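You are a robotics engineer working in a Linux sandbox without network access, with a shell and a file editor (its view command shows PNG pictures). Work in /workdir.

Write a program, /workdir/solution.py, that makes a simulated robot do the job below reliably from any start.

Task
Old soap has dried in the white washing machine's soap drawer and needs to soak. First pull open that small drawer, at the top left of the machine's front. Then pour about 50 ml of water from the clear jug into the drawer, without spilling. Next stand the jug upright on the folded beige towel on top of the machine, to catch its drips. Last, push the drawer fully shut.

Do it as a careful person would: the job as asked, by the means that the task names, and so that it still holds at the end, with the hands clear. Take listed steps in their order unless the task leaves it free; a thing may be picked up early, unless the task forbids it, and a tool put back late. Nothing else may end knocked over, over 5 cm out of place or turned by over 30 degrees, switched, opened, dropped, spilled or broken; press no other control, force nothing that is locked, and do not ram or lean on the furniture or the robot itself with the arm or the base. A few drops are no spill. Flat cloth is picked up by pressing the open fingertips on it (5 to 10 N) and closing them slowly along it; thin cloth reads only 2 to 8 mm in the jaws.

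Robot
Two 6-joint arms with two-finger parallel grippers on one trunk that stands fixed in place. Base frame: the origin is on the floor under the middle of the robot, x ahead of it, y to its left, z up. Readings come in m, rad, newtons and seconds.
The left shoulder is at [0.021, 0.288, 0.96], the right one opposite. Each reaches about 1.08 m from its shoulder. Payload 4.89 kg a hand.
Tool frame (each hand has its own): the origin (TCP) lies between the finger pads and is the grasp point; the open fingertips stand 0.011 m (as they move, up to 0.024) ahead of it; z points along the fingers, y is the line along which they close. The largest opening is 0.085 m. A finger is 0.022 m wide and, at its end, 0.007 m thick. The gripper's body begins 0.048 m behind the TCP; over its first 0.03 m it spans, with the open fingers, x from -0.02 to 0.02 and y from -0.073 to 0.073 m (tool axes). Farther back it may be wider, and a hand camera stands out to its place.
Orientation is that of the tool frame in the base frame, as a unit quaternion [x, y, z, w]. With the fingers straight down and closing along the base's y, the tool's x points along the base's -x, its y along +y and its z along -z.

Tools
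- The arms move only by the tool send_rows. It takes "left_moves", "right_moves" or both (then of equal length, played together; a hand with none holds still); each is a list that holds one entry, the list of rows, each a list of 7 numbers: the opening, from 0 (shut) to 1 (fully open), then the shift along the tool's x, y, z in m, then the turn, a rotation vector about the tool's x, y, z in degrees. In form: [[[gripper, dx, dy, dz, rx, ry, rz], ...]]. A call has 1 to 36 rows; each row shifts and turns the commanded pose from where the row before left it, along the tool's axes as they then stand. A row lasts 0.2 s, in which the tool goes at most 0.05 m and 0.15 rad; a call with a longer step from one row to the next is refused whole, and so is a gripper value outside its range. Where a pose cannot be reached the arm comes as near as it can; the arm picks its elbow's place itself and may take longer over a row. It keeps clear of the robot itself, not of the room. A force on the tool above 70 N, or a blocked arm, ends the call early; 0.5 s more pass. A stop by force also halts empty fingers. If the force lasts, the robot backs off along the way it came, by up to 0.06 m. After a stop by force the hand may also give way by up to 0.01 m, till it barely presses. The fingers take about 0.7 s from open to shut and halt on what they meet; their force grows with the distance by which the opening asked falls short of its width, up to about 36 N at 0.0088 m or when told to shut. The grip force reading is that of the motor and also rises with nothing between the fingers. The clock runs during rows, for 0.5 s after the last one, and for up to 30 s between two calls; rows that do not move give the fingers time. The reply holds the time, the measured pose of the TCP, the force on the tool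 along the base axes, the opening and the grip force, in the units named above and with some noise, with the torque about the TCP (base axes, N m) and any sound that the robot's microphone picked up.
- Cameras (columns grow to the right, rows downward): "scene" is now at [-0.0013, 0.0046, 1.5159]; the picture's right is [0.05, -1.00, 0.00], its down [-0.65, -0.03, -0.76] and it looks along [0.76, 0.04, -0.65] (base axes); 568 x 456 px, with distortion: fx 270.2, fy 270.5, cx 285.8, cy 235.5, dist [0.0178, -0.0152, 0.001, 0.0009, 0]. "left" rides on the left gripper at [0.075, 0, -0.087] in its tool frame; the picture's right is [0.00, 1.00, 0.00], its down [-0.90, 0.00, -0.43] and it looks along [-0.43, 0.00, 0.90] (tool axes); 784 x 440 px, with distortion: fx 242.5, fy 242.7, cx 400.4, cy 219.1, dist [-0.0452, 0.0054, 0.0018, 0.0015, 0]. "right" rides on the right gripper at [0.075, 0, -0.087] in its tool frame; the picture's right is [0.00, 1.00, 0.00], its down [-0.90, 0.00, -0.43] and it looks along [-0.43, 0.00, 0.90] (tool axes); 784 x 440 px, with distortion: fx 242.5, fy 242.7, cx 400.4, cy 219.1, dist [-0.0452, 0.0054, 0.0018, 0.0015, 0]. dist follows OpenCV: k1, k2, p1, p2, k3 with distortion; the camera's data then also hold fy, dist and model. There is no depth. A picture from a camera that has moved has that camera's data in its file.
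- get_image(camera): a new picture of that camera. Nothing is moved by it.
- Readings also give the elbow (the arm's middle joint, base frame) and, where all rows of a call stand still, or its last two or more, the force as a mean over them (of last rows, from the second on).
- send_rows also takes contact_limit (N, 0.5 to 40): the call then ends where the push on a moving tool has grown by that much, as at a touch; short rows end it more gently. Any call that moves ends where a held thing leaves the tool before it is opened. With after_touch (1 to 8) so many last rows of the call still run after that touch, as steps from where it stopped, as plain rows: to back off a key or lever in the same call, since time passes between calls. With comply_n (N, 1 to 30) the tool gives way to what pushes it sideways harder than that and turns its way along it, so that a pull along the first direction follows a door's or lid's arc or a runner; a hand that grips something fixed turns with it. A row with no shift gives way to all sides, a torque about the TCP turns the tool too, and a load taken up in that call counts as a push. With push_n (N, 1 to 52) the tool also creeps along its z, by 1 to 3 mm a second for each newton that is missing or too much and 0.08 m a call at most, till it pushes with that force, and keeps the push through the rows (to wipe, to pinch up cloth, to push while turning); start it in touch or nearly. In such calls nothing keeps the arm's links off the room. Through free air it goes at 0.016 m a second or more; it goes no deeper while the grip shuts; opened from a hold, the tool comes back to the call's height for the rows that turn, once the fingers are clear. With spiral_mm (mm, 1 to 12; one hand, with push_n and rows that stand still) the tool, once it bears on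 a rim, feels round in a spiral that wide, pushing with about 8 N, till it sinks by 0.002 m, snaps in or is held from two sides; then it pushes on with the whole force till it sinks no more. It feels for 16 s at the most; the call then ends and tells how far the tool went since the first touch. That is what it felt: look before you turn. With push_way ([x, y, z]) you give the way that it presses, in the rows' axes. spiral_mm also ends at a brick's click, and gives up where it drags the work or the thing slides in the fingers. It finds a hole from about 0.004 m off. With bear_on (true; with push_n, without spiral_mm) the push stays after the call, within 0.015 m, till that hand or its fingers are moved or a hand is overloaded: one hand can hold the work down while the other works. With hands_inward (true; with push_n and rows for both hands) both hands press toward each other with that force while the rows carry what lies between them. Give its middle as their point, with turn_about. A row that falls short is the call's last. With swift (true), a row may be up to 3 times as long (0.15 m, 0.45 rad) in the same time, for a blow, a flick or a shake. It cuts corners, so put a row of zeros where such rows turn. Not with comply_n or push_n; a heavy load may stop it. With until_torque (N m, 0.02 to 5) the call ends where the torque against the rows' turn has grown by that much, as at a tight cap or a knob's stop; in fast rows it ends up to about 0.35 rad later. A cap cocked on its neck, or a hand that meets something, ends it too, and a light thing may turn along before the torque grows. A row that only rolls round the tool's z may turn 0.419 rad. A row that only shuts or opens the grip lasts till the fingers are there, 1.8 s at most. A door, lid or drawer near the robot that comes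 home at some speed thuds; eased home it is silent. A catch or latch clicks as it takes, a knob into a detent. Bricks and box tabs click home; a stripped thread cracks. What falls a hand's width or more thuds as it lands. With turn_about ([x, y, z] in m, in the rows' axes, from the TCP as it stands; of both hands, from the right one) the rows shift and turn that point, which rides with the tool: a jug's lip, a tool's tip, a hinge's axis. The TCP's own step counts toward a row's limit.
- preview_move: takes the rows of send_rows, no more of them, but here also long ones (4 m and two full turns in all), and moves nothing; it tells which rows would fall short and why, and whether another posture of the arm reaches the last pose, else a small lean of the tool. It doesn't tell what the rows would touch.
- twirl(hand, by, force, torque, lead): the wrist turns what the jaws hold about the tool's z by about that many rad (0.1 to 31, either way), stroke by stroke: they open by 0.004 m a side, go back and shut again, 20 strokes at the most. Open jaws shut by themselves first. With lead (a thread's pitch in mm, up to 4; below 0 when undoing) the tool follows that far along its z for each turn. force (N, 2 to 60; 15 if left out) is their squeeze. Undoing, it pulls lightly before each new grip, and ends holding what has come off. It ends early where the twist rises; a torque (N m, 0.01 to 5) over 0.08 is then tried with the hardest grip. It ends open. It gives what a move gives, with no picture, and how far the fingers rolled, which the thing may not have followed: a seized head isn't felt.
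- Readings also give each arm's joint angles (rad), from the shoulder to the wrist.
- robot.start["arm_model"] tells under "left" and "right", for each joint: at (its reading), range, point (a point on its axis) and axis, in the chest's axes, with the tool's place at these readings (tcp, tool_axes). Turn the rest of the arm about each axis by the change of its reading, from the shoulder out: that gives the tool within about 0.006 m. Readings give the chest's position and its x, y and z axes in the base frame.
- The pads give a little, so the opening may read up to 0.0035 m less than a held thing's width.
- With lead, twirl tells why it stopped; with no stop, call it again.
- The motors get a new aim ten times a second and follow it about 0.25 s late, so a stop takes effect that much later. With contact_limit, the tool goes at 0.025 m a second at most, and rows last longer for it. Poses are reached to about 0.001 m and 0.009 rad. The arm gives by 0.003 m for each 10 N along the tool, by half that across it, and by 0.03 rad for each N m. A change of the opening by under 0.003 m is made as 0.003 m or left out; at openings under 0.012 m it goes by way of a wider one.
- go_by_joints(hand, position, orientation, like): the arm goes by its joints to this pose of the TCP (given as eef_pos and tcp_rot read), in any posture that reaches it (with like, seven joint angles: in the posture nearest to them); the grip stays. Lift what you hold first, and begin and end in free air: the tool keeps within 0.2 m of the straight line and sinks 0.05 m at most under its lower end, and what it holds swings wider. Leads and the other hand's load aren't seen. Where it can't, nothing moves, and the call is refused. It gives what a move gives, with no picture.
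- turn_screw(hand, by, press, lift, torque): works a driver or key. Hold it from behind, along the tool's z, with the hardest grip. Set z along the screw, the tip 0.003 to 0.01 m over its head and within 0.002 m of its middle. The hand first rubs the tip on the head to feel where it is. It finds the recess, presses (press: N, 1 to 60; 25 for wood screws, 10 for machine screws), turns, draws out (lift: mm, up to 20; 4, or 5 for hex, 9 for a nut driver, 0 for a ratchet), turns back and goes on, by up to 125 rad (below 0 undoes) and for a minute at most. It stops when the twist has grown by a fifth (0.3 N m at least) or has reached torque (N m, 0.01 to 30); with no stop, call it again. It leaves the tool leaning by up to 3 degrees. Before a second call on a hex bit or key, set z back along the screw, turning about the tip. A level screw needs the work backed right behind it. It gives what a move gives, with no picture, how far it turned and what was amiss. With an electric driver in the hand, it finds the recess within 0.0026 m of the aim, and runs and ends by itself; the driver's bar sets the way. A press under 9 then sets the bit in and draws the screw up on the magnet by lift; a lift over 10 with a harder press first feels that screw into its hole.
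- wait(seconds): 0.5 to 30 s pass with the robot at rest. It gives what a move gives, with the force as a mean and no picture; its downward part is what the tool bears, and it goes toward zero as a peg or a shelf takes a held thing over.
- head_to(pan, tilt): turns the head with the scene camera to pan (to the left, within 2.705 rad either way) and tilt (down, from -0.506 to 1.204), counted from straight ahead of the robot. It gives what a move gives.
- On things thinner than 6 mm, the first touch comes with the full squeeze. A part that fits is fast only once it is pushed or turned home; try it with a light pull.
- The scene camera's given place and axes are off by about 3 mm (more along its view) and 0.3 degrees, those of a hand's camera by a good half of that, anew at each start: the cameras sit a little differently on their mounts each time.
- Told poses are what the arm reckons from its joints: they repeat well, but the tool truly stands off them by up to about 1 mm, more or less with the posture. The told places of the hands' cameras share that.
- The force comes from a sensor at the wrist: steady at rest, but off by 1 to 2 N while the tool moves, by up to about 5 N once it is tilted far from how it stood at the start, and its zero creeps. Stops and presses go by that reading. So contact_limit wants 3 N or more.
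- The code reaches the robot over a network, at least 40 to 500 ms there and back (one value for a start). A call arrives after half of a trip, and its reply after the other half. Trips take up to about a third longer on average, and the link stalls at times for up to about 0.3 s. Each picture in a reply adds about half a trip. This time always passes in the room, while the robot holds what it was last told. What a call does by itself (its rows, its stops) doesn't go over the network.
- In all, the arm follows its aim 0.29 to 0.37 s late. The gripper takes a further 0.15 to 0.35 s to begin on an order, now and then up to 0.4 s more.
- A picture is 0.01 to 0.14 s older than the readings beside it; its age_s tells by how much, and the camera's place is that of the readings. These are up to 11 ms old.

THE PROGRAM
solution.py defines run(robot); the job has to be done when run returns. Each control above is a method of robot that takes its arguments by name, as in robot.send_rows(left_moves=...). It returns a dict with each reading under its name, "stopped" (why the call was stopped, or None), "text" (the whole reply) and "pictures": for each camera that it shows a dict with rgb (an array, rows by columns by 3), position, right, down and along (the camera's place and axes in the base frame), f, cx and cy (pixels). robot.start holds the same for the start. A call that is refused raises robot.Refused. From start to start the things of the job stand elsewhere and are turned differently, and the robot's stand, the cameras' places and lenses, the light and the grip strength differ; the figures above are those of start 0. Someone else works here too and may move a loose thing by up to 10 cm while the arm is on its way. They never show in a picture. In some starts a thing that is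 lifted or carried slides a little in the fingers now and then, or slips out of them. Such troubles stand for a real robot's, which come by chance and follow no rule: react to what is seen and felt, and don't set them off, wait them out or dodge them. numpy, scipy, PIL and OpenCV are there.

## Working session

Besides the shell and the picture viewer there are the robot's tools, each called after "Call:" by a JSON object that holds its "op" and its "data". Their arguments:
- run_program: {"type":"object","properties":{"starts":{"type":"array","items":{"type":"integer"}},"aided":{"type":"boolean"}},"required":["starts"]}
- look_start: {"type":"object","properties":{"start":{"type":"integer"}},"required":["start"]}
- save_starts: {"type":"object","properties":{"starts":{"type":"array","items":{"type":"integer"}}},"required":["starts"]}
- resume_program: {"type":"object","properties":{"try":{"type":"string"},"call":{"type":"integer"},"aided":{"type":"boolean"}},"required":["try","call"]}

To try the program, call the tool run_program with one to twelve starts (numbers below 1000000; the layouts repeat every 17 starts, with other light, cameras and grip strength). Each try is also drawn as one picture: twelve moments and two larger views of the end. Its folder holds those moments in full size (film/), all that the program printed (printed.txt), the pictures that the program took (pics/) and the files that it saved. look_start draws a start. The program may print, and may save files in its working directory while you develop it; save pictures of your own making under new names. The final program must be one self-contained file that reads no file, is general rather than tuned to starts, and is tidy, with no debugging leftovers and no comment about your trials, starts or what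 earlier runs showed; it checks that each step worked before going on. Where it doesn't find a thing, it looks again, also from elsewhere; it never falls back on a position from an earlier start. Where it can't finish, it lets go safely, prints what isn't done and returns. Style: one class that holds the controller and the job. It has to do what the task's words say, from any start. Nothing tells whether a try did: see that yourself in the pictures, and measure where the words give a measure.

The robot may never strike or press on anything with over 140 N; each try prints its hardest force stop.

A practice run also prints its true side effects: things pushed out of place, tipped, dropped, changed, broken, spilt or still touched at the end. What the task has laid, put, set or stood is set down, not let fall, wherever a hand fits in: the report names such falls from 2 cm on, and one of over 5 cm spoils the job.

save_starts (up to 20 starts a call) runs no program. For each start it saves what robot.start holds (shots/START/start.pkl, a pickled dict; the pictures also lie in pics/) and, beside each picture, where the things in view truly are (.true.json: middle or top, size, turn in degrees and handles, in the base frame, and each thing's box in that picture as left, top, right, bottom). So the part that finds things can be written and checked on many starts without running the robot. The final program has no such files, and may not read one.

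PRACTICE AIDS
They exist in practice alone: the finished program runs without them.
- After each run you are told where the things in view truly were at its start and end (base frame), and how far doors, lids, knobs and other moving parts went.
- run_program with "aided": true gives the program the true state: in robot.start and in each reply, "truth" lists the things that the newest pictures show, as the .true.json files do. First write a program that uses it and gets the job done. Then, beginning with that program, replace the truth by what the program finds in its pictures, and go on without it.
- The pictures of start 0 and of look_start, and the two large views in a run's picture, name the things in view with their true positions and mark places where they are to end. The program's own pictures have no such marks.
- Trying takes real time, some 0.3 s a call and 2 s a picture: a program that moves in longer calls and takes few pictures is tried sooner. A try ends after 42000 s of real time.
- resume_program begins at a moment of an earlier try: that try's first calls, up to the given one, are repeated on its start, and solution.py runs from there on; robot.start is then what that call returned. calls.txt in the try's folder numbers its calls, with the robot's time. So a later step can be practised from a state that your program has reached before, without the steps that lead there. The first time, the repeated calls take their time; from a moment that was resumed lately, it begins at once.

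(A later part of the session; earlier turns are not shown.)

```bash
cd /workdir/dev && cat mk.sh && wc -l p*.py tail* w_log* && cat p0_head.py p1_arm.py
```

```text
#!/bin/sh
cd /workdir; cat dev/p0_head.py dev/p1_arm.py dev/p2_plan.py dev/p3_see.py dev/p5_job.py dev/$1.py > solution.py; python3 -m pyflakes solution.py 2>/dev/null; python3 -c "import ast;ast.parse(open('solution.py').read())"; wc solution.py
  106 p0_head.py
  193 p1_arm.py
  101 p2_plan.py
  298 p3_see.py
   20 p4_tmp.py
  405 p5_job.py
   16 pour0.py
    4 tail.py
   43 w_log.py
 1186 total
"""Open the soap drawer, pour 50 ml into it, stand the jug on the towel and shut the drawer.

Poses are 4x4 matrices, often stacked. The machine's frame lies on the floor under the grip of the
shut drawer, x into the machine and y to the left. The jug's lies in its foot, x toward the handle.
"""
from itertools import product

import cv2
import numpy as np
from scipy.spatial.transform import Rotation, Slerp

X, Y, Z = np.eye(3)
SIDE = {"left": 1, "right": -1}
JOINT_LOW = np.array([-2.967, -1.658, 0.25, -1.152, 0.2, -3.054])
JOINT_HIGH = np.array([2.967, 1.955, 2.862, 4.765, 2.94, 3.054])
HAND_CAMERA = np.array([0.075, 0.0, -0.087])

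TOP = 0.85
TOWEL_TOP, TOWEL_PRESSED = 0.905, 0.894
DRAWER_OUT = 0.18
LIFT = 0.018
DOSE = 50.0
EXCESS = 3.0
SHUT_DEPTH = 0.003
JUG_HEIGHT, FOOT_RADIUS, RIM_RADIUS = 0.16, 0.0485, 0.0537
FLARE = (RIM_RADIUS - FOOT_RADIUS) / JUG_HEIGHT
WALL, FLOOR = 0.003, 0.004
PINCH_RADIUS = 0.0515


def shift(*offset):
    offset = np.stack(np.broadcast_arrays(*offset), -1) if len(offset) == 3 else np.asarray(offset[0])
    pose = np.tile(np.eye(4), offset.shape[:-1] + (1, 1))
    pose[..., :3, 3] = offset
    return pose


def turn(axis, angle):
    pose = np.tile(np.eye(4), np.shape(angle) + (1, 1))
    first, second = (axis + 1) % 3, (axis + 2) % 3
    pose[..., first, first] = pose[..., second, second] = np.cos(angle)
    pose[..., second, first] = np.sin(angle)
    pose[..., first, second] = -np.sin(angle)
    return pose


def apply(pose, points):
    return np.asarray(points) @ np.swapaxes(pose[..., :3, :3], -1, -2) + pose[..., None, :3, 3]


def heading(pose):
    return np.arctan2(pose[..., 1, 0], pose[..., 0, 0])


def wrapped(angle):
    return (angle + np.pi) % (2 * np.pi) - np.pi


def pointing(pitch, bearing=0.0):
    """Tool turned to point pitch degrees below the level, with its camera underneath."""
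    return turn(2, np.radians(bearing)) @ turn(1, np.radians(90 + np.asarray(pitch)))


def polar(radius, angle, height):
    return np.stack(np.broadcast_arrays(radius * np.cos(angle), radius * np.sin(angle), height), -1)


def ring(radius, height, count):
    return polar(radius, np.linspace(0, 2 * np.pi, count + 1), height)


def radius_at(height):
    return FOOT_RADIUS + FLARE * height


def outline(corners, step):
    legs = [np.linspace(a, b, max(1, round(norm(np.subtract(a, b)) / step)), endpoint=False)
            for a, b in zip(corners, corners[1:])]
    return np.vstack(legs + [corners[-1]])


def planar(places):
    return shift(places[..., 0], places[..., 1], 0) @ turn(2, places[..., 2])


def grid(*ranges):
    return np.array(list(product(*ranges)), float)


inv = np.linalg.inv
norm = np.linalg.norm


class SoapDrawerJob:
    def __init__(self, robot):
        self.robot = robot
        self.state = robot.start
        self.aim = {hand: self.measured(hand) for hand in SIDE}
        self.grip = {hand: 1.0 for hand in SIDE}
        self.random = np.random.default_rng(0)
        self.machine = self.jug = self.towel = self.bottle = None
        self.opening = 0.0
        self.felt = False
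        self.holder = self.hold = None
        self.empty_weight = 0.0

    # ---- Arm model and clearances ----

    @staticmethod
    def links(hand, joints):
        """Poses along the arm, from the shoulder to the tool."""
        side, q = SIDE[hand], np.moveaxis(joints, -1, 0)
        mount = np.array([[-1, 0, 0, 0], [0, 0, -side, 0], [0, -side, 0, 0], [0, 0, 0, 1]])
        chain = [shift(0.06, 0.42 * side, 0.96) @ turn(2, -side * q[0]) @ shift(0, -0.138 * side, 0)]
        for link in (turn(1, q[1]) @ shift(0, 0, 0.425), shift(0, 0.131 * side, 0),
                     turn(1, q[2]) @ shift(0, 0, 0.392), shift(0, -0.127 * side, 0),
                     turn(1, -q[3]) @ shift(0.1, 0, 0),
                     turn(0, side * q[4]) @ turn(1, q[5]) @ mount @ shift(0, 0, 0.242)):
            chain.append(chain[-1] @ link)
        return chain

    @staticmethod
    def joints(hand, pose):
        """Joint angles in the arm's working posture; out of reach the elbow comes out straight."""
        side = SIDE[hand]
        wrist = pose[..., :3, 3] - 0.242 * pose[..., :3, 2] - [0.06, 0.42 * side, 0.96]
        reach = np.sqrt(np.maximum(wrist[..., 0] ** 2 + wrist[..., 1] ** 2 - 0.134 ** 2, 0))
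        swing = np.arctan2(wrist[..., 1], wrist[..., 0]) + np.arctan2(0.134 * side, reach)
        mount = np.array([[-1, 0, 0], [0, 0, -side], [0, -side, 0]])
        rest = side * (turn(2, -swing) @ pose)[..., :3, :3] @ mount
        pitch = np.arctan2(rest[..., 0, 1], rest[..., 2, 1])
        out, up = reach - 0.1 * np.cos(pitch), wrist[..., 2] + 0.1 * np.sin(pitch)
        elbow = np.arccos(np.clip((out ** 2 + up ** 2 - 0.425 ** 2 - 0.392 ** 2) / (2 * 0.425 * 0.392), -1, 1))
        shoulder = np.arctan2(out, up) - np.arctan2(0.392 * np.sin(elbow), 0.425 + 0.392 * np.cos(elbow))
        return np.stack([-side * swing, shoulder, elbow, wrapped(shoulder + elbow - pitch - 1.8) + 1.8,
                         np.arccos(np.clip(side * rest[..., 1, 1], -1, 1)),
                         np.arctan2(rest[..., 1, 0], -rest[..., 1, 2])], -1)

    def balls(self, hand, pose, grip):
        """Centres and radii of balls that cover the hand and the arm."""
        finger = 0.043 * grip + 0.004
        parts = np.array([[0, way * y, z, radius] for way in (1, -1) for y, z, radius in
                          ((finger, 0.008, 0.012), (finger + 0.004, -0.015, 0.015),
                           (finger + 0.012, -0.04, 0.018), (finger / 2 + 0.028, -0.07, 0.022))]
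                         + [[0.075, 0, -0.097, 0.03], [0.04, 0, -0.11, 0.03]]
                         + [[0, 0, -back, 0.045] for back in (0.1, 0.14, 0.18)])
        chain = [link[..., :3, 3] for link in self.links(hand, self.joints(hand, pose))]
        arm = [chain[i] + (chain[i + 1] - chain[i]) * part for i in (0, 2) for part in np.linspace(0, 1, 7)]
        arm = np.stack(arm + chain[4:6], -2)
        return (np.concatenate([apply(pose, parts[:, :3]), arm], -2),
                np.concatenate([parts[:, 3], np.full(arm.shape[-2], 0.065)]))

    @staticmethod
    def jug_points():
        wall = [ring(np.interp(z, [0, JUG_HEIGHT], [FOOT_RADIUS, RIM_RADIUS]), z, 12)[1:]
                for z in np.linspace(0, JUG_HEIGHT, 9)]
        return np.vstack(wall + [grid([0.098], [-0.015, 0.015], np.linspace(0.035, 0.147, 6))])

    def obstacles(self, skip):
        """Boxes (pose, low corner, high corner, rounding) of what the arms must keep clear of."""
        drawer = self.machine @ shift(-self.opening, 0, 0)
        boxes = [("machine", self.machine, (0.02, -0.49, 0), (0.6, 0.11, TOP), 0),
                 ("door", self.machine, (-0.06, -0.45, 0), (0.1, 0.06, 0.68), 0),
                 ("dial", self.machine, (-0.008, -0.21, 0.75), (0.1, -0.16, 0.8), 0),
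                 ("dryer", self.machine, (-0.02, -1.2, 0), (0.6, -0.5, 0.86), 0),
                 ("basket", self.machine, (0.12, -1.2, 0), (0.6, -0.59, 1.13), 0.06),
                 ("wall", self.machine, (0.6, -2, 0), (1, 2, 2), 0),
                 ("rack", self.machine, (0, 0.42, 0), (0.6, 1.2, 1.2), 0),
                 ("fridge", self.machine, (-0.7, 0.53, 0), (0, 1.2, 1.17), 0),
                 ("drawer", drawer, (0.03, -0.09, 0.73), (0.22, 0.082, 0.814), 0),
                 ("drawer", drawer, (0.021, -0.105, 0.73), (0.041, 0.105, 0.823), 0),
                 ("drawer", drawer, (0, -0.06, 0.741), (0.03, 0.06, 0.765), 0),
                 ("bottle", self.bottle, (-0.016, -0.053, -1), (0.016, 0.053, 0.23), 0.03),
                 ("bottle", self.bottle, (0, 0, -1), (0, 0, 0.285), 0.035),
                 ("towel", self.towel, (-0.1, -0.07, -1), (0.1, 0.07, TOWEL_TOP - TOP), 0.02),
                 ("jug", self.jug, (0, 0, -1), (0, 0, JUG_HEIGHT), RIM_RADIUS),
                 ("jug", self.jug, (0, 0, -1), (0.085, 0, 0.147), 0.013)]
        return [box[1:] for box in boxes if box[0] not in skip and box[1] is not None]

    def distance(self, points, skip=()):
        """Distance of each point from the nearest obstacle, below zero inside one."""
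        nearest = np.inf
        for pose, low, high, rounding in self.obstacles(skip):
            local = apply(inv(pose), points)
            over = np.maximum(low - local, local - high)
            aside = np.hypot(*np.moveaxis(np.maximum(over[..., :2], 0), -1, 0))
            aside += np.minimum(np.maximum(over[..., 0], over[..., 1]), 0) - rounding
            above = over[..., 2]
            nearest = np.minimum(nearest, np.hypot(np.maximum(aside, 0), np.maximum(above, 0))
                                 + np.minimum(np.maximum(aside, above), 0))
        return nearest

    def leeway(self, hand, pose, hold=None, skip=(), grip=None):
        """Room to spare at each tool pose, in m; a tenth of a joint's spare angle counts as well."""
        grip = (self.grip[hand] if hold is None else 0.45) if grip is None else grip
        skip = skip if hold is None else (*skip, "jug")
        other = "left" if hand == "right" else "right"
        joints = self.joints(hand, pose)
        centres, radii = self.balls(hand, pose, grip)
        others = self.balls(other, self.aim[other], self.grip[other])[0]
        spare = [0.1 * np.minimum(joints - JOINT_LOW, JOINT_HIGH - joints).min(-1),
                 centres[..., -1, 0] - 0.22,
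                 norm(centres[..., None, :] - others[8:], axis=-1).min((-1, -2)) - 0.16,
                 (self.distance(centres, skip) - radii).min(-1)]
        if hold is not None:
            spare.append(self.distance(apply(pose @ inv(hold), self.jug_points()), skip).min(-1))
        return np.min(spare, 0)

    # ---- Moving ----

    def measured(self, hand):
        pose = shift(self.state[hand + "_eef_pos"])
        pose[:3, :3] = Rotation.from_quat(self.state[hand + "_tcp_rot"]).as_matrix()
        return pose

    @staticmethod
    def paced(poses, stride=0.04, spin=0.13, eased=False):
        """Poses, one for each row, along the straight legs between the given ones."""
        poses = np.array(poses)
        turns = Rotation.from_matrix(poses[:, :3, :3])
        effort = np.maximum(norm(np.diff(poses[:, :3, 3], axis=0), axis=1) / stride,
                            (turns[:-1].inv() * turns[1:]).magnitude() / spin)
        marks = np.concatenate([[0], np.cumsum(effort + 1e-6)])
        part = np.linspace(0, 1, int(np.ceil(marks[-1] * (1.5 if eased else 1))) + 1)[1:]
        at = np.minimum(part * part * (3 - 2 * part) if eased else part, 1) * marks[-1]
        rows = shift(*[np.interp(at, marks, poses[:, axis, 3]) for axis in range(3)])
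        rows[:, :3, :3] = Slerp(marks, turns)(at).as_matrix()
        return rows

    def play(self, hand, poses, **options):
        """Sends one row for each pose. Tells whether a touch, or the jug slipping, ended the move."""
        for first in range(0, len(poses), 36):
            part = np.array([self.aim[hand], *poses[first:first + 36]])
            steps = inv(part[:-1]) @ part[1:]
            rows = np.column_stack([np.full(len(steps), self.grip[hand]), steps[:, :3, 3],
                                    Rotation.from_matrix(steps[:, :3, :3]).as_rotvec(degrees=True)])
            self.state = self.robot.send_rows(**{hand + "_moves": [rows.tolist()]}, **options)
            stopped, reached = self.state["stopped"], self.measured(hand)
            miss = inv(reached) @ part[-1]
            short = norm(miss[:3, 3]) > 0.015 or Rotation.from_matrix(miss[:3, :3]).magnitude() > 0.08
            self.aim[hand] = reached if stopped or short else part[-1]
            if stopped and ("contact_limit" in options or self.holder):
                return True
            if stopped or short:
                raise RuntimeError(f"the {hand} arm stopped short ({stopped or 'out of reach'})")
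        return False

    def slide(self, hand, *goals, stride=0.04, spin=0.13, eased=False, **options):
        return self.play(hand, self.paced([self.aim[hand], *goals], stride, spin, eased), **options)

    def set_grip(self, hand, opening):
        self.grip[hand] = opening
        self.play(hand, [self.aim[hand]] * 5)

    def route(self, hand, goal):
        """A clear way for the empty hand, straight in the joints or by up to two places between."""
        ends = np.array([self.aim[hand], goal])
        wanted = np.minimum(self.leeway(hand, ends) - 0.004, 0.025)
        start, end = self.joints(hand, ends)
        for attempt in range(300):
            stops = [start, end]
            if attempt:
                spread = min(0.25, 0.03 + 0.004 * attempt)
                stops[1:1] = [self.joints(hand, shift(self.random.normal([-spread / 4, 0, spread], spread / 2))
                                          @ self.links(hand, start + (end - start) * part)[-1])
                              for part in np.sort(self.random.random(1 + attempt % 2))]
            legs = [np.linspace(a, b, 2 + int(np.abs(b - a).max() / 0.04)) for a, b in zip(stops, stops[1:])]
            poses = self.links(hand, np.vstack(legs))[-1]
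            from_ends = norm(poses[:, None, :3, 3] - ends[:, :3, 3], axis=-1)
            if np.all(self.leeway(hand, poses) >= np.minimum(0.025, (wanted + 0.1 * from_ends).min(1))):
                return [*poses[1:-1], goal]
        raise RuntimeError(f"the {hand} arm has no clear way")

    def travel(self, hand, goal):
        self.slide(hand, *self.route(hand, goal))

    @staticmethod
    def rest_pose(hand):
        return shift(0.36, 0.55 * SIDE[hand], 1.28) @ pointing(90)

    def carry_route(self, hand, hold, start, goal):
        """Tool poses that take the upright jug from start to goal clear of everything, or None."""
        wanted = min(0.013, self.leeway(hand, np.array([start, goal]) @ hold, hold).min() - 0.003)
        short_turn = wrapped(heading(goal) - heading(start))
        front = apply(self.machine, [[0.06, -0.08, 0]])[0]
        for spin, height, detour, span in product((short_turn, short_turn - np.copysign(2 * np.pi, short_turn)),
                                                  (0, TOWEL_TOP + LIFT, TOWEL_TOP + 0.07), (0, 1),
                                                  ((0, 1), (0.5, 1), (0, 0.5))):
            part = np.linspace(0, 1, 41)
            ends = np.array([start[:3, 3], goal[:3, 3]])
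            middle = front if detour else ends.mean(0)
            across = shift(*[np.interp(part, [0, 0.5, 1], [ends[0, i], middle[i], ends[1, i]]) for i in (0, 1)],
                           max(height, *ends[:, 2]))
            across = across @ turn(2, heading(start) + spin * np.interp(part, span, [0, 1]))
            poses = np.array([start, *across, goal]) @ hold
            if self.leeway(hand, self.paced(poses, 0.015, 0.07), hold).min() >= wanted:
                return poses
        return None
```

```bash
cd /workdir/dev && cat p2_plan.py
```

```text
    # ---- Planning the jug's way ----

    @staticmethod
    def pinch(angle, side, lean):
        """Tool pose in the jug's frame that pinches the wall under the rim, angle degrees off the handle."""
        return (turn(2, np.radians(angle)) @ shift(PINCH_RADIUS, 0, np.interp(lean, [24, 34], [0.137, 0.144])) @ turn(1, FLARE)
                @ turn(2, -side * np.pi / 2) @ pointing(90 - lean))

    def pouring(self, hold, swing, tilt):
        """Poses of the jug tilted by these degrees, its lip low over the drawer's wide compartment."""
        lip = shift(-0.057, np.interp(tilt, [0, 30, 48], [-0.06, 0.008, 0.035]),
                    np.interp(tilt, [0, 20, 30, 40, 50, 56, 60, 65, 70, 80],
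                              [1.03, 0.992, 0.958, 0.906, 0.868, 0.857, 0.851, 0.845, 0.84, 0.834]))
        return (self.machine @ lip @ turn(2, np.radians(90 + swing)) @ turn(1, -np.radians(tilt))
                @ shift(RIM_RADIUS, 0, -JUG_HEIGHT) @ turn(2, -np.arctan2(hold[1, 3], hold[0, 3])))

    def best_swing(self, hold):
        """The pouring direction, in degrees off square to the drawer, and the leeway it leaves."""
        swings = np.array([0, -10, 10, -20, 20])
        tilts = np.array([0, 15, 30, 40, 50, 60, 68, 76])
        poses = np.array([self.pouring(hold, swing, tilts) for swing in swings]) @ hold
        room = np.minimum(self.leeway("right", poses, hold, ("drawer",)).min(1),
                          0.012 + self.leeway("right", poses, hold).min(1))
        best = np.argmax(np.minimum(room, 0.018) - 1e-4 * np.abs(swings))
        return swings[best], room[best]

    def landings(self, hand, hold, start, spots):
        """Upright poses of the jug just over these spots that the hand reaches, the handiest first."""
        turns = np.radians(np.arange(-180, 180, 15))
        poses = (shift(spots)[:, None] @ turn(2, heading(start) + turns)).reshape(-1, 4, 4)
        tools = shift(0, 0, LIFT) @ poses @ hold
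        room = np.minimum(self.leeway(hand, tools, hold),
                          self.leeway(hand, poses @ hold @ shift(0, 0, -0.07), skip=("jug",), grip=0.45))
        merit = np.minimum(room, 0.02) - 0.002 * np.tile(np.abs(turns), len(spots))
        merit -= 0.1 * norm(poses[:, :3, 3] - spots[0], axis=1)
        return [shift(0, 0, LIFT) @ poses[i] for i in np.argsort(-merit) if room[i] > 0.008]

    def landing_route(self, hand, hold, start, spots):
        for goal in self.landings(hand, hold, start, spots)[:6]:
            poses = self.carry_route(hand, hold, start, goal)
            if poses is not None:
                return poses
        return None

    def towel_spots(self):
        return self.towel[:3, 3] + [[0, 0, TOWEL_TOP - TOP], [-0.012, -0.008, TOWEL_TOP - TOP]]

    def near_spots(self):
        """Free places at the front of the machine's top."""
        spots = apply(self.machine, grid([0.1, 0.14], [-0.06, -0.02, -0.1, 0.02, -0.15, -0.2], [TOP]))
        room = self.distance(spots + 0.03 * Z, ("machine", "drawer", "dial", "jug"))
        return spots[room > min(0.08, room.max() - 0.01)]

    def pinches(self, hand, widest):
        """Pinches on the standing jug that this hand reaches, the handiest first."""
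        angles = [way * angle for way in (1, -1) for angle in range(40, widest + 1, 10)]
        choices = grid(angles, [1, -1], [4, 14, 24] if widest < 180 else [4, 14, 24, 34])
        holds = self.pinch(*choices.T)
        stages = np.array([self.jug @ holds, self.jug @ holds @ shift(0, 0, -0.07), shift(0, 0, 0.03) @ self.jug @ holds])
        room = self.leeway(hand, stages, skip=("jug",), grip=0.45).min(0)
        facing = heading(self.jug) + np.radians(choices[:, 0]) - heading(self.machine)
        merit = (np.minimum(room, 0.035) - 4e-4 * np.abs(choices[:, 2] - 10) - 1e-4 * np.abs(np.abs(choices[:, 0]) - 65)
                 - 0.004 * np.abs(wrapped(facing - np.pi / 2)) + 0.004 * choices[:, 1])
        return [holds[i] for i in np.argsort(-merit) if room[i] > 0.008]

    def plan_pinch(self, to_pour):
        """A pinch with which the right hand can do the rest of the job, or None."""
        lifted = shift(0, 0, LIFT) @ self.jug
        for hold in self.pinches("right", 120 if to_pour else 180):
            start = lifted
            if to_pour:
                swing, room = self.best_swing(hold)
                start = self.pouring(hold, swing, 0)
                if room < 0.012 or self.carry_route("right", hold, lifted, start) is None:
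                    continue
            if self.landing_route("right", hold, start, self.towel_spots()) is not None:
                return hold
        return None

    def plan_fetch(self):
        """A hand and a pinch that bring the jug to the front of the machine."""
        for hand in SIDE:
            for hold in self.pinches(hand, 180)[:12]:
                if self.landing_route(hand, hold, shift(0, 0, LIFT) @ self.jug, self.near_spots()) is not None:
                    return hand, hold
        raise RuntimeError("neither hand reaches the jug")


    @staticmethod
    def volume(level, tilt=0.0):
        """Millilitres in the jug tilted by these degrees when the water reaches this high on its low side."""
        heights = np.linspace(FLOOR, level, 401)
        heights = (heights[1:] + heights[:-1]) / 2
        radii = radius_at(heights) - WALL
        depths = (level - heights) / np.tan(np.radians(tilt) + 1e-9) - FLARE * (level - heights)
        wetted = np.arccos(np.clip(1 - depths / radii, -1, 1))
        return 1e6 * (level - FLOOR) * np.mean(radii ** 2 * (wetted - np.sin(2 * wetted) / 2))

    def brimming_tilt(self, millilitres):
        tilts = np.arange(85, 19, -1)
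        return np.interp(millilitres, [self.volume(JUG_HEIGHT, tilt) for tilt in tilts], tilts)
```

```bash
cd /workdir/dev && cat p5_job.py
```

```text
    # ---- Looking around ----

    def rest(self):
        for hand in SIDE:
            self.travel(hand, self.rest_pose(hand))

    def get_ready(self):
        for hand in SIDE:
            rest = self.rest_pose(hand)
            self.slide(hand, shift(0, 0, rest[2, 3] - self.aim[hand][2, 3]) @ self.aim[hand], rest)
        self.find_machine()
        self.survey()

    def views_of_top(self):
        yield self.look("scene")
        for across in (-0.05, -0.25):
            self.grip["right"] = 1.0
            self.travel("right", self.machine @ self.viewpoint([0.22, across, TOP], 0.48, 60, 0))
            yield self.look("right")

    def survey(self):
        for picture in self.views_of_top():
            self.jug = self.towel = self.bottle = None
            self.jug = self.glimpse_jug(picture)
            self.see_bottle([picture])
            if self.see_towel([picture]) and self.jug is not None:
                return
        raise RuntimeError("the jug or the towel is not to be seen on the machine")

    def find_jug(self):
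        for attempt in range(4):
            pictures, poses = [], []
            for bearing in ((50, -5), (35, 10))[attempt % 2]:
                picture = self.look_at("right", self.jug[:3, 3] + 0.08 * Z, bearing)
                pose, score = (None, 0) if picture is None else self.fit_jug(picture, self.jug, 0.12)
                if score > 0.5:
                    pictures.append(picture)
                    poses.append(pose)
                    self.jug = self.standing(pose)
            if len(poses) >= (2 if attempt < 2 else 1) and norm((poses[0] - poses[-1])[:3, 3]) < 0.015:
                self.jug = shift(self.jug[:3, 3]) @ turn(2, self.fit_handle(pictures, poses))
                self.see_bottle(pictures)
                return
            if not poses:
                self.rest()
                self.survey()
        raise RuntimeError("the jug is not to be seen standing on the machine")

    def jug_still_there(self, hand):
        pose, score = self.fit_jug(self.look(hand), self.jug, 0.016)
        moved = norm((pose - self.jug)[:2, 3])
        if score > 0.45:
            self.jug = self.standing(pose)
        return score > 0.45 and moved < 0.011

    # ---- The drawer ----

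    def depth(self):
        """How far the right hand's TCP has come along the drawer's way, from the grip of the shut drawer."""
        return (inv(self.machine) @ self.measured("right"))[0, 3]

    def view_drawer(self):
        self.grip["right"] = 1.0
        self.travel("right", self.machine @ self.viewpoint([-0.06, -0.03, 0.82], 0.3, 58, 0))
        return self.look("right")

    def inspect_drawer(self):
        seen = self.seen_opening(self.view_drawer())
        if abs(seen - self.opening) > 0.012:
            self.opening = seen

    def pull_by_grip(self):
        """Pinches the drawer's grip and draws it out as far as the trunk leaves room for the wrist."""
        level = pointing(2, 15) @ turn(2, -np.pi / 2)
        before = self.machine @ shift(-self.opening - 0.04, 0, 0.7545) @ level
        inward = self.machine[:3, 0]
        self.grip["right"] = 0.55
        self.travel("right", before)
        if not self.slide("right", shift(0.06 * inward) @ before, contact_limit=4):
            self.slide("right", before)
            return
        if not self.felt and abs(self.depth()) < 0.012:
            self.machine, self.felt = self.machine @ shift(self.depth(), 0, 0), True
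        self.opening = max(0.0, -self.depth())
        self.slide("right", shift(-0.004 * inward) @ self.aim["right"])
        self.set_grip("right", 0)
        if 0.015 < self.state["right_width"] < 0.035:
            wrist = (self.aim["right"] @ shift(0, 0, -0.242))[0, 3]
            pull = np.clip(wrist - 0.252, 0.02, 0.085)
            self.slide("right", shift(-pull * inward) @ self.aim["right"], stride=0.01)
            self.opening += pull
        self.set_grip("right", 0.55)
        clear = shift(-0.028 * inward) @ self.aim["right"]
        self.slide("right", clear, shift(0.1 * Z) @ clear, shift(0.15 * Z) @ clear @ turn(0, -0.3))

    def pull_by_wall(self):
        """Hooks the shut fingers behind the drawer's front and draws it the rest of the way."""
        def at(opening, height):
            return self.machine @ shift(0.057 - opening, 0.039, height) @ pointing(85)

        self.grip["right"] = 0
        self.travel("right", at(self.opening - 0.01, 0.92))
        self.slide("right", at(self.opening - 0.01, 0.87))
        if not self.slide("right", at(self.opening - 0.01, 0.818), contact_limit=5):
            self.slide("right", at(DRAWER_OUT, 0.818), stride=0.01)
            self.slide("right", at(DRAWER_OUT - 0.012, 0.818))
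            self.opening = DRAWER_OUT
        self.slide("right", shift(0.1 * Z) @ self.aim["right"])

    def open_drawer(self):
        self.refine_machine(self.view_drawer())
        for _ in range(6):
            if self.opening < 0.06:
                self.pull_by_grip()
            else:
                self.pull_by_wall()
            self.inspect_drawer()
            if self.opening > DRAWER_OUT - 0.015:
                return
        raise RuntimeError("the drawer does not come out")

    def shut_drawer(self):
        """Eases the drawer in, so that its water stays inside, and presses it past its catch."""
        def at(depth):
            return self.machine @ shift(depth, 0, 0.806) @ pointing(60)

        for _ in range(3):
            self.grip["right"] = 0
            self.travel("right", shift(0.06 * Z) @ at(-self.opening - 0.03))
            self.slide("right", at(-self.opening - 0.03), at(-self.opening - 0.004), stride=0.02)
            self.slide("right", at(-0.01), stride=0.008, eased=True)
            for force in (10, 20, 30, 40):
                self.slide("right", at(0.025), stride=0.0015, contact_limit=force)
                home = self.depth() > SHUT_DEPTH
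                self.slide("right", at(-0.005), stride=0.005)
                if home:
                    break
            self.opening = 0.0
            self.slide("right", at(-0.05), shift(0.06 * Z) @ at(-0.06))
            self.inspect_drawer()
            if home and self.opening == 0:
                return
        raise RuntimeError("the drawer does not go home")

    # ---- Holding the jug ----

    def held_jug(self):
        return self.aim[self.holder] @ inv(self.hold)

    def weight(self, hand):
        self.state = self.robot.wait(seconds=0.5)
        return -self.state[hand + "_mean force"][2]

    def hangs(self):
        return self.weight(self.holder) - self.empty_weight > 2.5 and self.state[self.holder + "_width"] > 0.0015

    def check_hold(self):
        """Corrects the hold for what the jug has slid in the fingers. Gives the picture that shows it."""
        picture = self.look(self.holder)
        pose, score, _ = self.fit_hold(picture)
        if score > 0.38:
            self.hold = inv(pose) @ self.aim[self.holder]
        return picture

    def firmly_held(self):
        return self.hold[2, 3] < JUG_HEIGHT - 0.009 and abs(self.hold[2, 1]) < 0.2

    def take(self, hand, hold):
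        """Pinches the jug and lifts it a little. Tells whether it hangs in the hand."""
        self.grip[hand] = 0.45
        self.travel(hand, self.jug @ hold @ shift(0, 0, -0.075))
        if not self.jug_still_there(hand):
            return False
        self.slide(hand, self.jug @ hold @ shift(0, 0, -0.06))
        if self.slide(hand, self.jug @ hold, contact_limit=3.5) or not self.jug_still_there(hand):
            self.withdraw(hand)
            return False
        self.slide(hand, self.jug @ hold)
        self.empty_weight = self.weight(hand)
        self.set_grip(hand, 0)
        self.holder, self.hold = hand, hold
        self.slide(hand, shift(LIFT * Z) @ self.aim[hand], stride=0.006)
        if not self.hangs():
            self.set_down()
            return False
        self.check_hold()
        return True

    def withdraw(self, hand):
        self.slide(hand, self.aim[hand] @ shift(0, 0, -0.075), stride=0.02)

    def release(self):
        hand, self.jug = self.holder, self.standing(self.held_jug())
        self.holder = self.hold = None
        self.set_grip(hand, 0.45)
        self.withdraw(hand)

    def set_down(self):
        """Lowers the jug till what is under it bears its weight, and lets go."""
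        hand = self.holder
        drop = (self.held_jug() - self.standing(self.held_jug()))[2, 3]
        lowest = shift(-(drop + 0.02) * Z) @ self.aim[hand]
        if self.weight(hand) - self.empty_weight > 1.2:
            self.slide(hand, lowest, stride=0.0025, contact_limit=3)
        while self.weight(hand) - self.empty_weight > 1.2 and self.aim[hand][2, 3] > lowest[2, 3] - 0.05:
            self.slide(hand, shift(-0.002 * Z) @ self.aim[hand])
        self.release()

    def could_stand(self):
        """Whether the whole foot of the held jug is over the bare top or over the towel."""
        foot = apply(self.standing(self.held_jug()), ring(0.04, 0, 8))
        on_top = np.all(np.abs(apply(inv(self.machine), foot)[:, :2] - [0.3, -0.19]) < [0.275, 0.3])
        on_towel = np.all(np.abs(apply(inv(self.towel), foot)[:, :2]) < [0.12, 0.09], 1)
        return on_towel.all() or on_top and not on_towel.any()

    def after_slip(self):
        """The jug's weight has left the hand: lets go of it, unless it can be lifted off an unsafe place."""
        hand = self.holder
        if not self.could_stand():
            for _ in range(3):
                self.set_grip(hand, 0)
                if self.state[hand + "_grasp_force"] > 12:
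                    break
            if self.state[hand + "_width"] > 0.0015:
                self.hold = shift(0, 0, LIFT) @ self.hold
                self.slide(hand, shift(LIFT * Z) @ self.aim[hand], stride=0.006)
                if self.hangs():
                    return
        self.release()

    def carry(self, plan):
        """Carries the jug along the route that plan gives. Returns a picture on arrival, None if the jug got away."""
        for _ in range(5):
            poses = plan()
            if poses is None:
                return None
            stopped = self.slide(self.holder, *poses, stride=0.015, spin=0.09, contact_limit=3.5)
            if not self.hangs():
                self.after_slip()
                stopped = True
            if not self.holder:
                return None
            picture = self.check_hold()
            if not stopped:
                return picture
            self.see_towel([picture, self.look("scene")])
        raise RuntimeError("something is in the jug's way")

    def carry_to(self, spots):
        return self.carry(lambda: self.landing_route(self.holder, self.hold, self.held_jug(), spots()))

    def put_aside(self):
        """Stands a held jug at the front of the top, or where it is if there is no way there."""
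        if self.holder:
            self.carry_to(self.near_spots)
        if self.holder:
            if not self.could_stand():
                raise RuntimeError("there is no clear way for the jug")
            self.set_down()

    def fetch(self):
        """Brings a jug that stands too far off for the right hand to the front of the machine."""
        self.rest()
        hand, hold = self.plan_fetch()
        self.take(hand, hold)
        self.put_aside()
        self.travel(hand, self.rest_pose(hand))

    def pick_up(self, to_pour):
        for _ in range(6):
            self.find_jug()
            hold = self.plan_pinch(to_pour)
            if hold is None:
                self.fetch()
            elif self.take("right", hold):
                return
        raise RuntimeError("the jug could not be picked up")

    # ---- Pouring ----

    def bring_over_drawer(self):
        """Ends with the jug upright and firmly held over the drawer; gives the direction to pour in."""
        def plan():
            swing, room = self.best_swing(self.hold)
            if room < 0.004 or not self.firmly_held():
                return None
            return self.carry_route("right", self.hold, self.held_jug(), self.pouring(self.hold, swing, 0))

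        for _ in range(8):
            if not self.holder:
                self.pick_up(True)
            swing, room = self.best_swing(self.hold)
            miss = inv(self.held_jug()) @ self.pouring(self.hold, swing, 0) - np.eye(4)
            if room >= 0.004 and self.firmly_held() and norm(miss[:3, 3]) < 0.008 and norm(miss[:3, :3]) < 0.1:
                return swing
            if self.carry(plan) is None:
                self.put_aside()
        raise RuntimeError("the jug could not be brought over the drawer")

    def gauge(self):
        """Millilitres in the held jug, once three pictures agree on its level."""
        levels = []
        for _ in range(8):
            self.state = self.robot.wait(seconds=0.5)
            pose, score, level = self.fit_hold(self.look("right"))
            if score > 0.38:
                self.hold = inv(pose) @ self.aim["right"]
                levels.append(level)
            if len(levels) >= 3 and np.ptp(levels[-3:]) < 0.0007:
                return self.volume(np.mean(levels[-3:]))
        if len(levels) < 3:
            raise RuntimeError("the water's level cannot be read")
        return self.volume(np.median(levels))

    def tip(self, swing, brimming, peak):
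        """Tips the jug briefly to peak degrees; just short of brimming it looks how the jug sags in the fingers."""
        def eased(start, end, count):
            return start + (end - start) * (1 - np.cos(np.linspace(0, np.pi, count + 1)[1:])) / 2

        def tilt(hold, angles):
            return self.play("right", self.pouring(hold, swing, np.asarray(angles)) @ hold)

        pause = brimming - 8
        stopped = tilt(self.hold, eased(0, pause, 18))
        if not stopped:
            pose, score, _ = self.fit_hold(self.look("right"), upright=False)
            hold = inv(pose) @ self.aim["right"] if score > 0.38 else self.hold
            stopped = tilt(hold, [*eased(pause, peak, 7), *[peak] * 5, *eased(2 * peak, 0, 44)[22:]])
        if stopped:
            lean = np.degrees(np.arccos(self.held_jug()[2, 2]))
            tilt(self.hold, eased(lean, 0, 20))
        if not self.hangs():
            self.release()
            raise RuntimeError("the jug slipped out of the fingers while it was tipped")

    def pour(self):
        swing = self.bring_over_drawer()
        full = left = self.gauge()
        excess = EXCESS
        for _ in range(4):
            peak = self.brimming_tilt(full - DOSE) + excess
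            self.tip(swing, self.brimming_tilt(left), peak)
            left = self.gauge()
            if full - left > DOSE - 10:
                print(f"Poured about {full - left:.0f} ml.")
                return
            excess = peak - self.brimming_tilt(left)
            swing = self.bring_over_drawer()
        raise RuntimeError(f"only about {full - left:.0f} ml came out")

    # ---- The towel ----

    def hover_over_towel(self):
        """Carries the jug over the middle of the towel, following it if it was moved. Tells whether it got there."""
        for _ in range(4):
            picture = self.carry_to(self.towel_spots)
            if picture is None:
                return False
            aimed = self.towel
            if not self.see_towel([picture, self.look("scene")]):
                return False
            if norm((self.towel - aimed)[:2, 3]) < 0.012:
                return True
        return False

    def stands_on_towel(self):
        self.find_jug()
        self.rest()
        seen = self.see_towel([self.look("scene")])
        return seen and np.all(np.abs((inv(self.towel) @ self.jug)[:2, 3]) < [0.05, 0.038])

    def stand_on_towel(self):
        for _ in range(4):
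            if not self.holder:
                self.pick_up(False)
            if self.hover_over_towel():
                self.set_down()
            else:
                self.put_aside()
            if self.stands_on_towel():
                return
        raise RuntimeError("the jug does not come to stand on the towel")

    # ---- The job ----

    def let_go(self):
        try:
            self.put_aside()
            if self.machine is not None:
                self.rest()
        except (RuntimeError, self.robot.Refused) as trouble:
            print(f"The hands could not be brought clear: {trouble}.")

    def run(self):
        steps = [("finding the things", self.get_ready), ("opening the drawer", self.open_drawer),
                 ("pouring the water", self.pour), ("standing the jug on the towel", self.stand_on_towel),
                 ("shutting the drawer", self.shut_drawer)]
        for index, (_, step) in enumerate(steps):
            try:
                step()
            except (RuntimeError, self.robot.Refused) as trouble:
                print(f"Not done: {', '.join(name for name, _ in steps[index:])}; {trouble}.")
                break
        self.let_go()
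```

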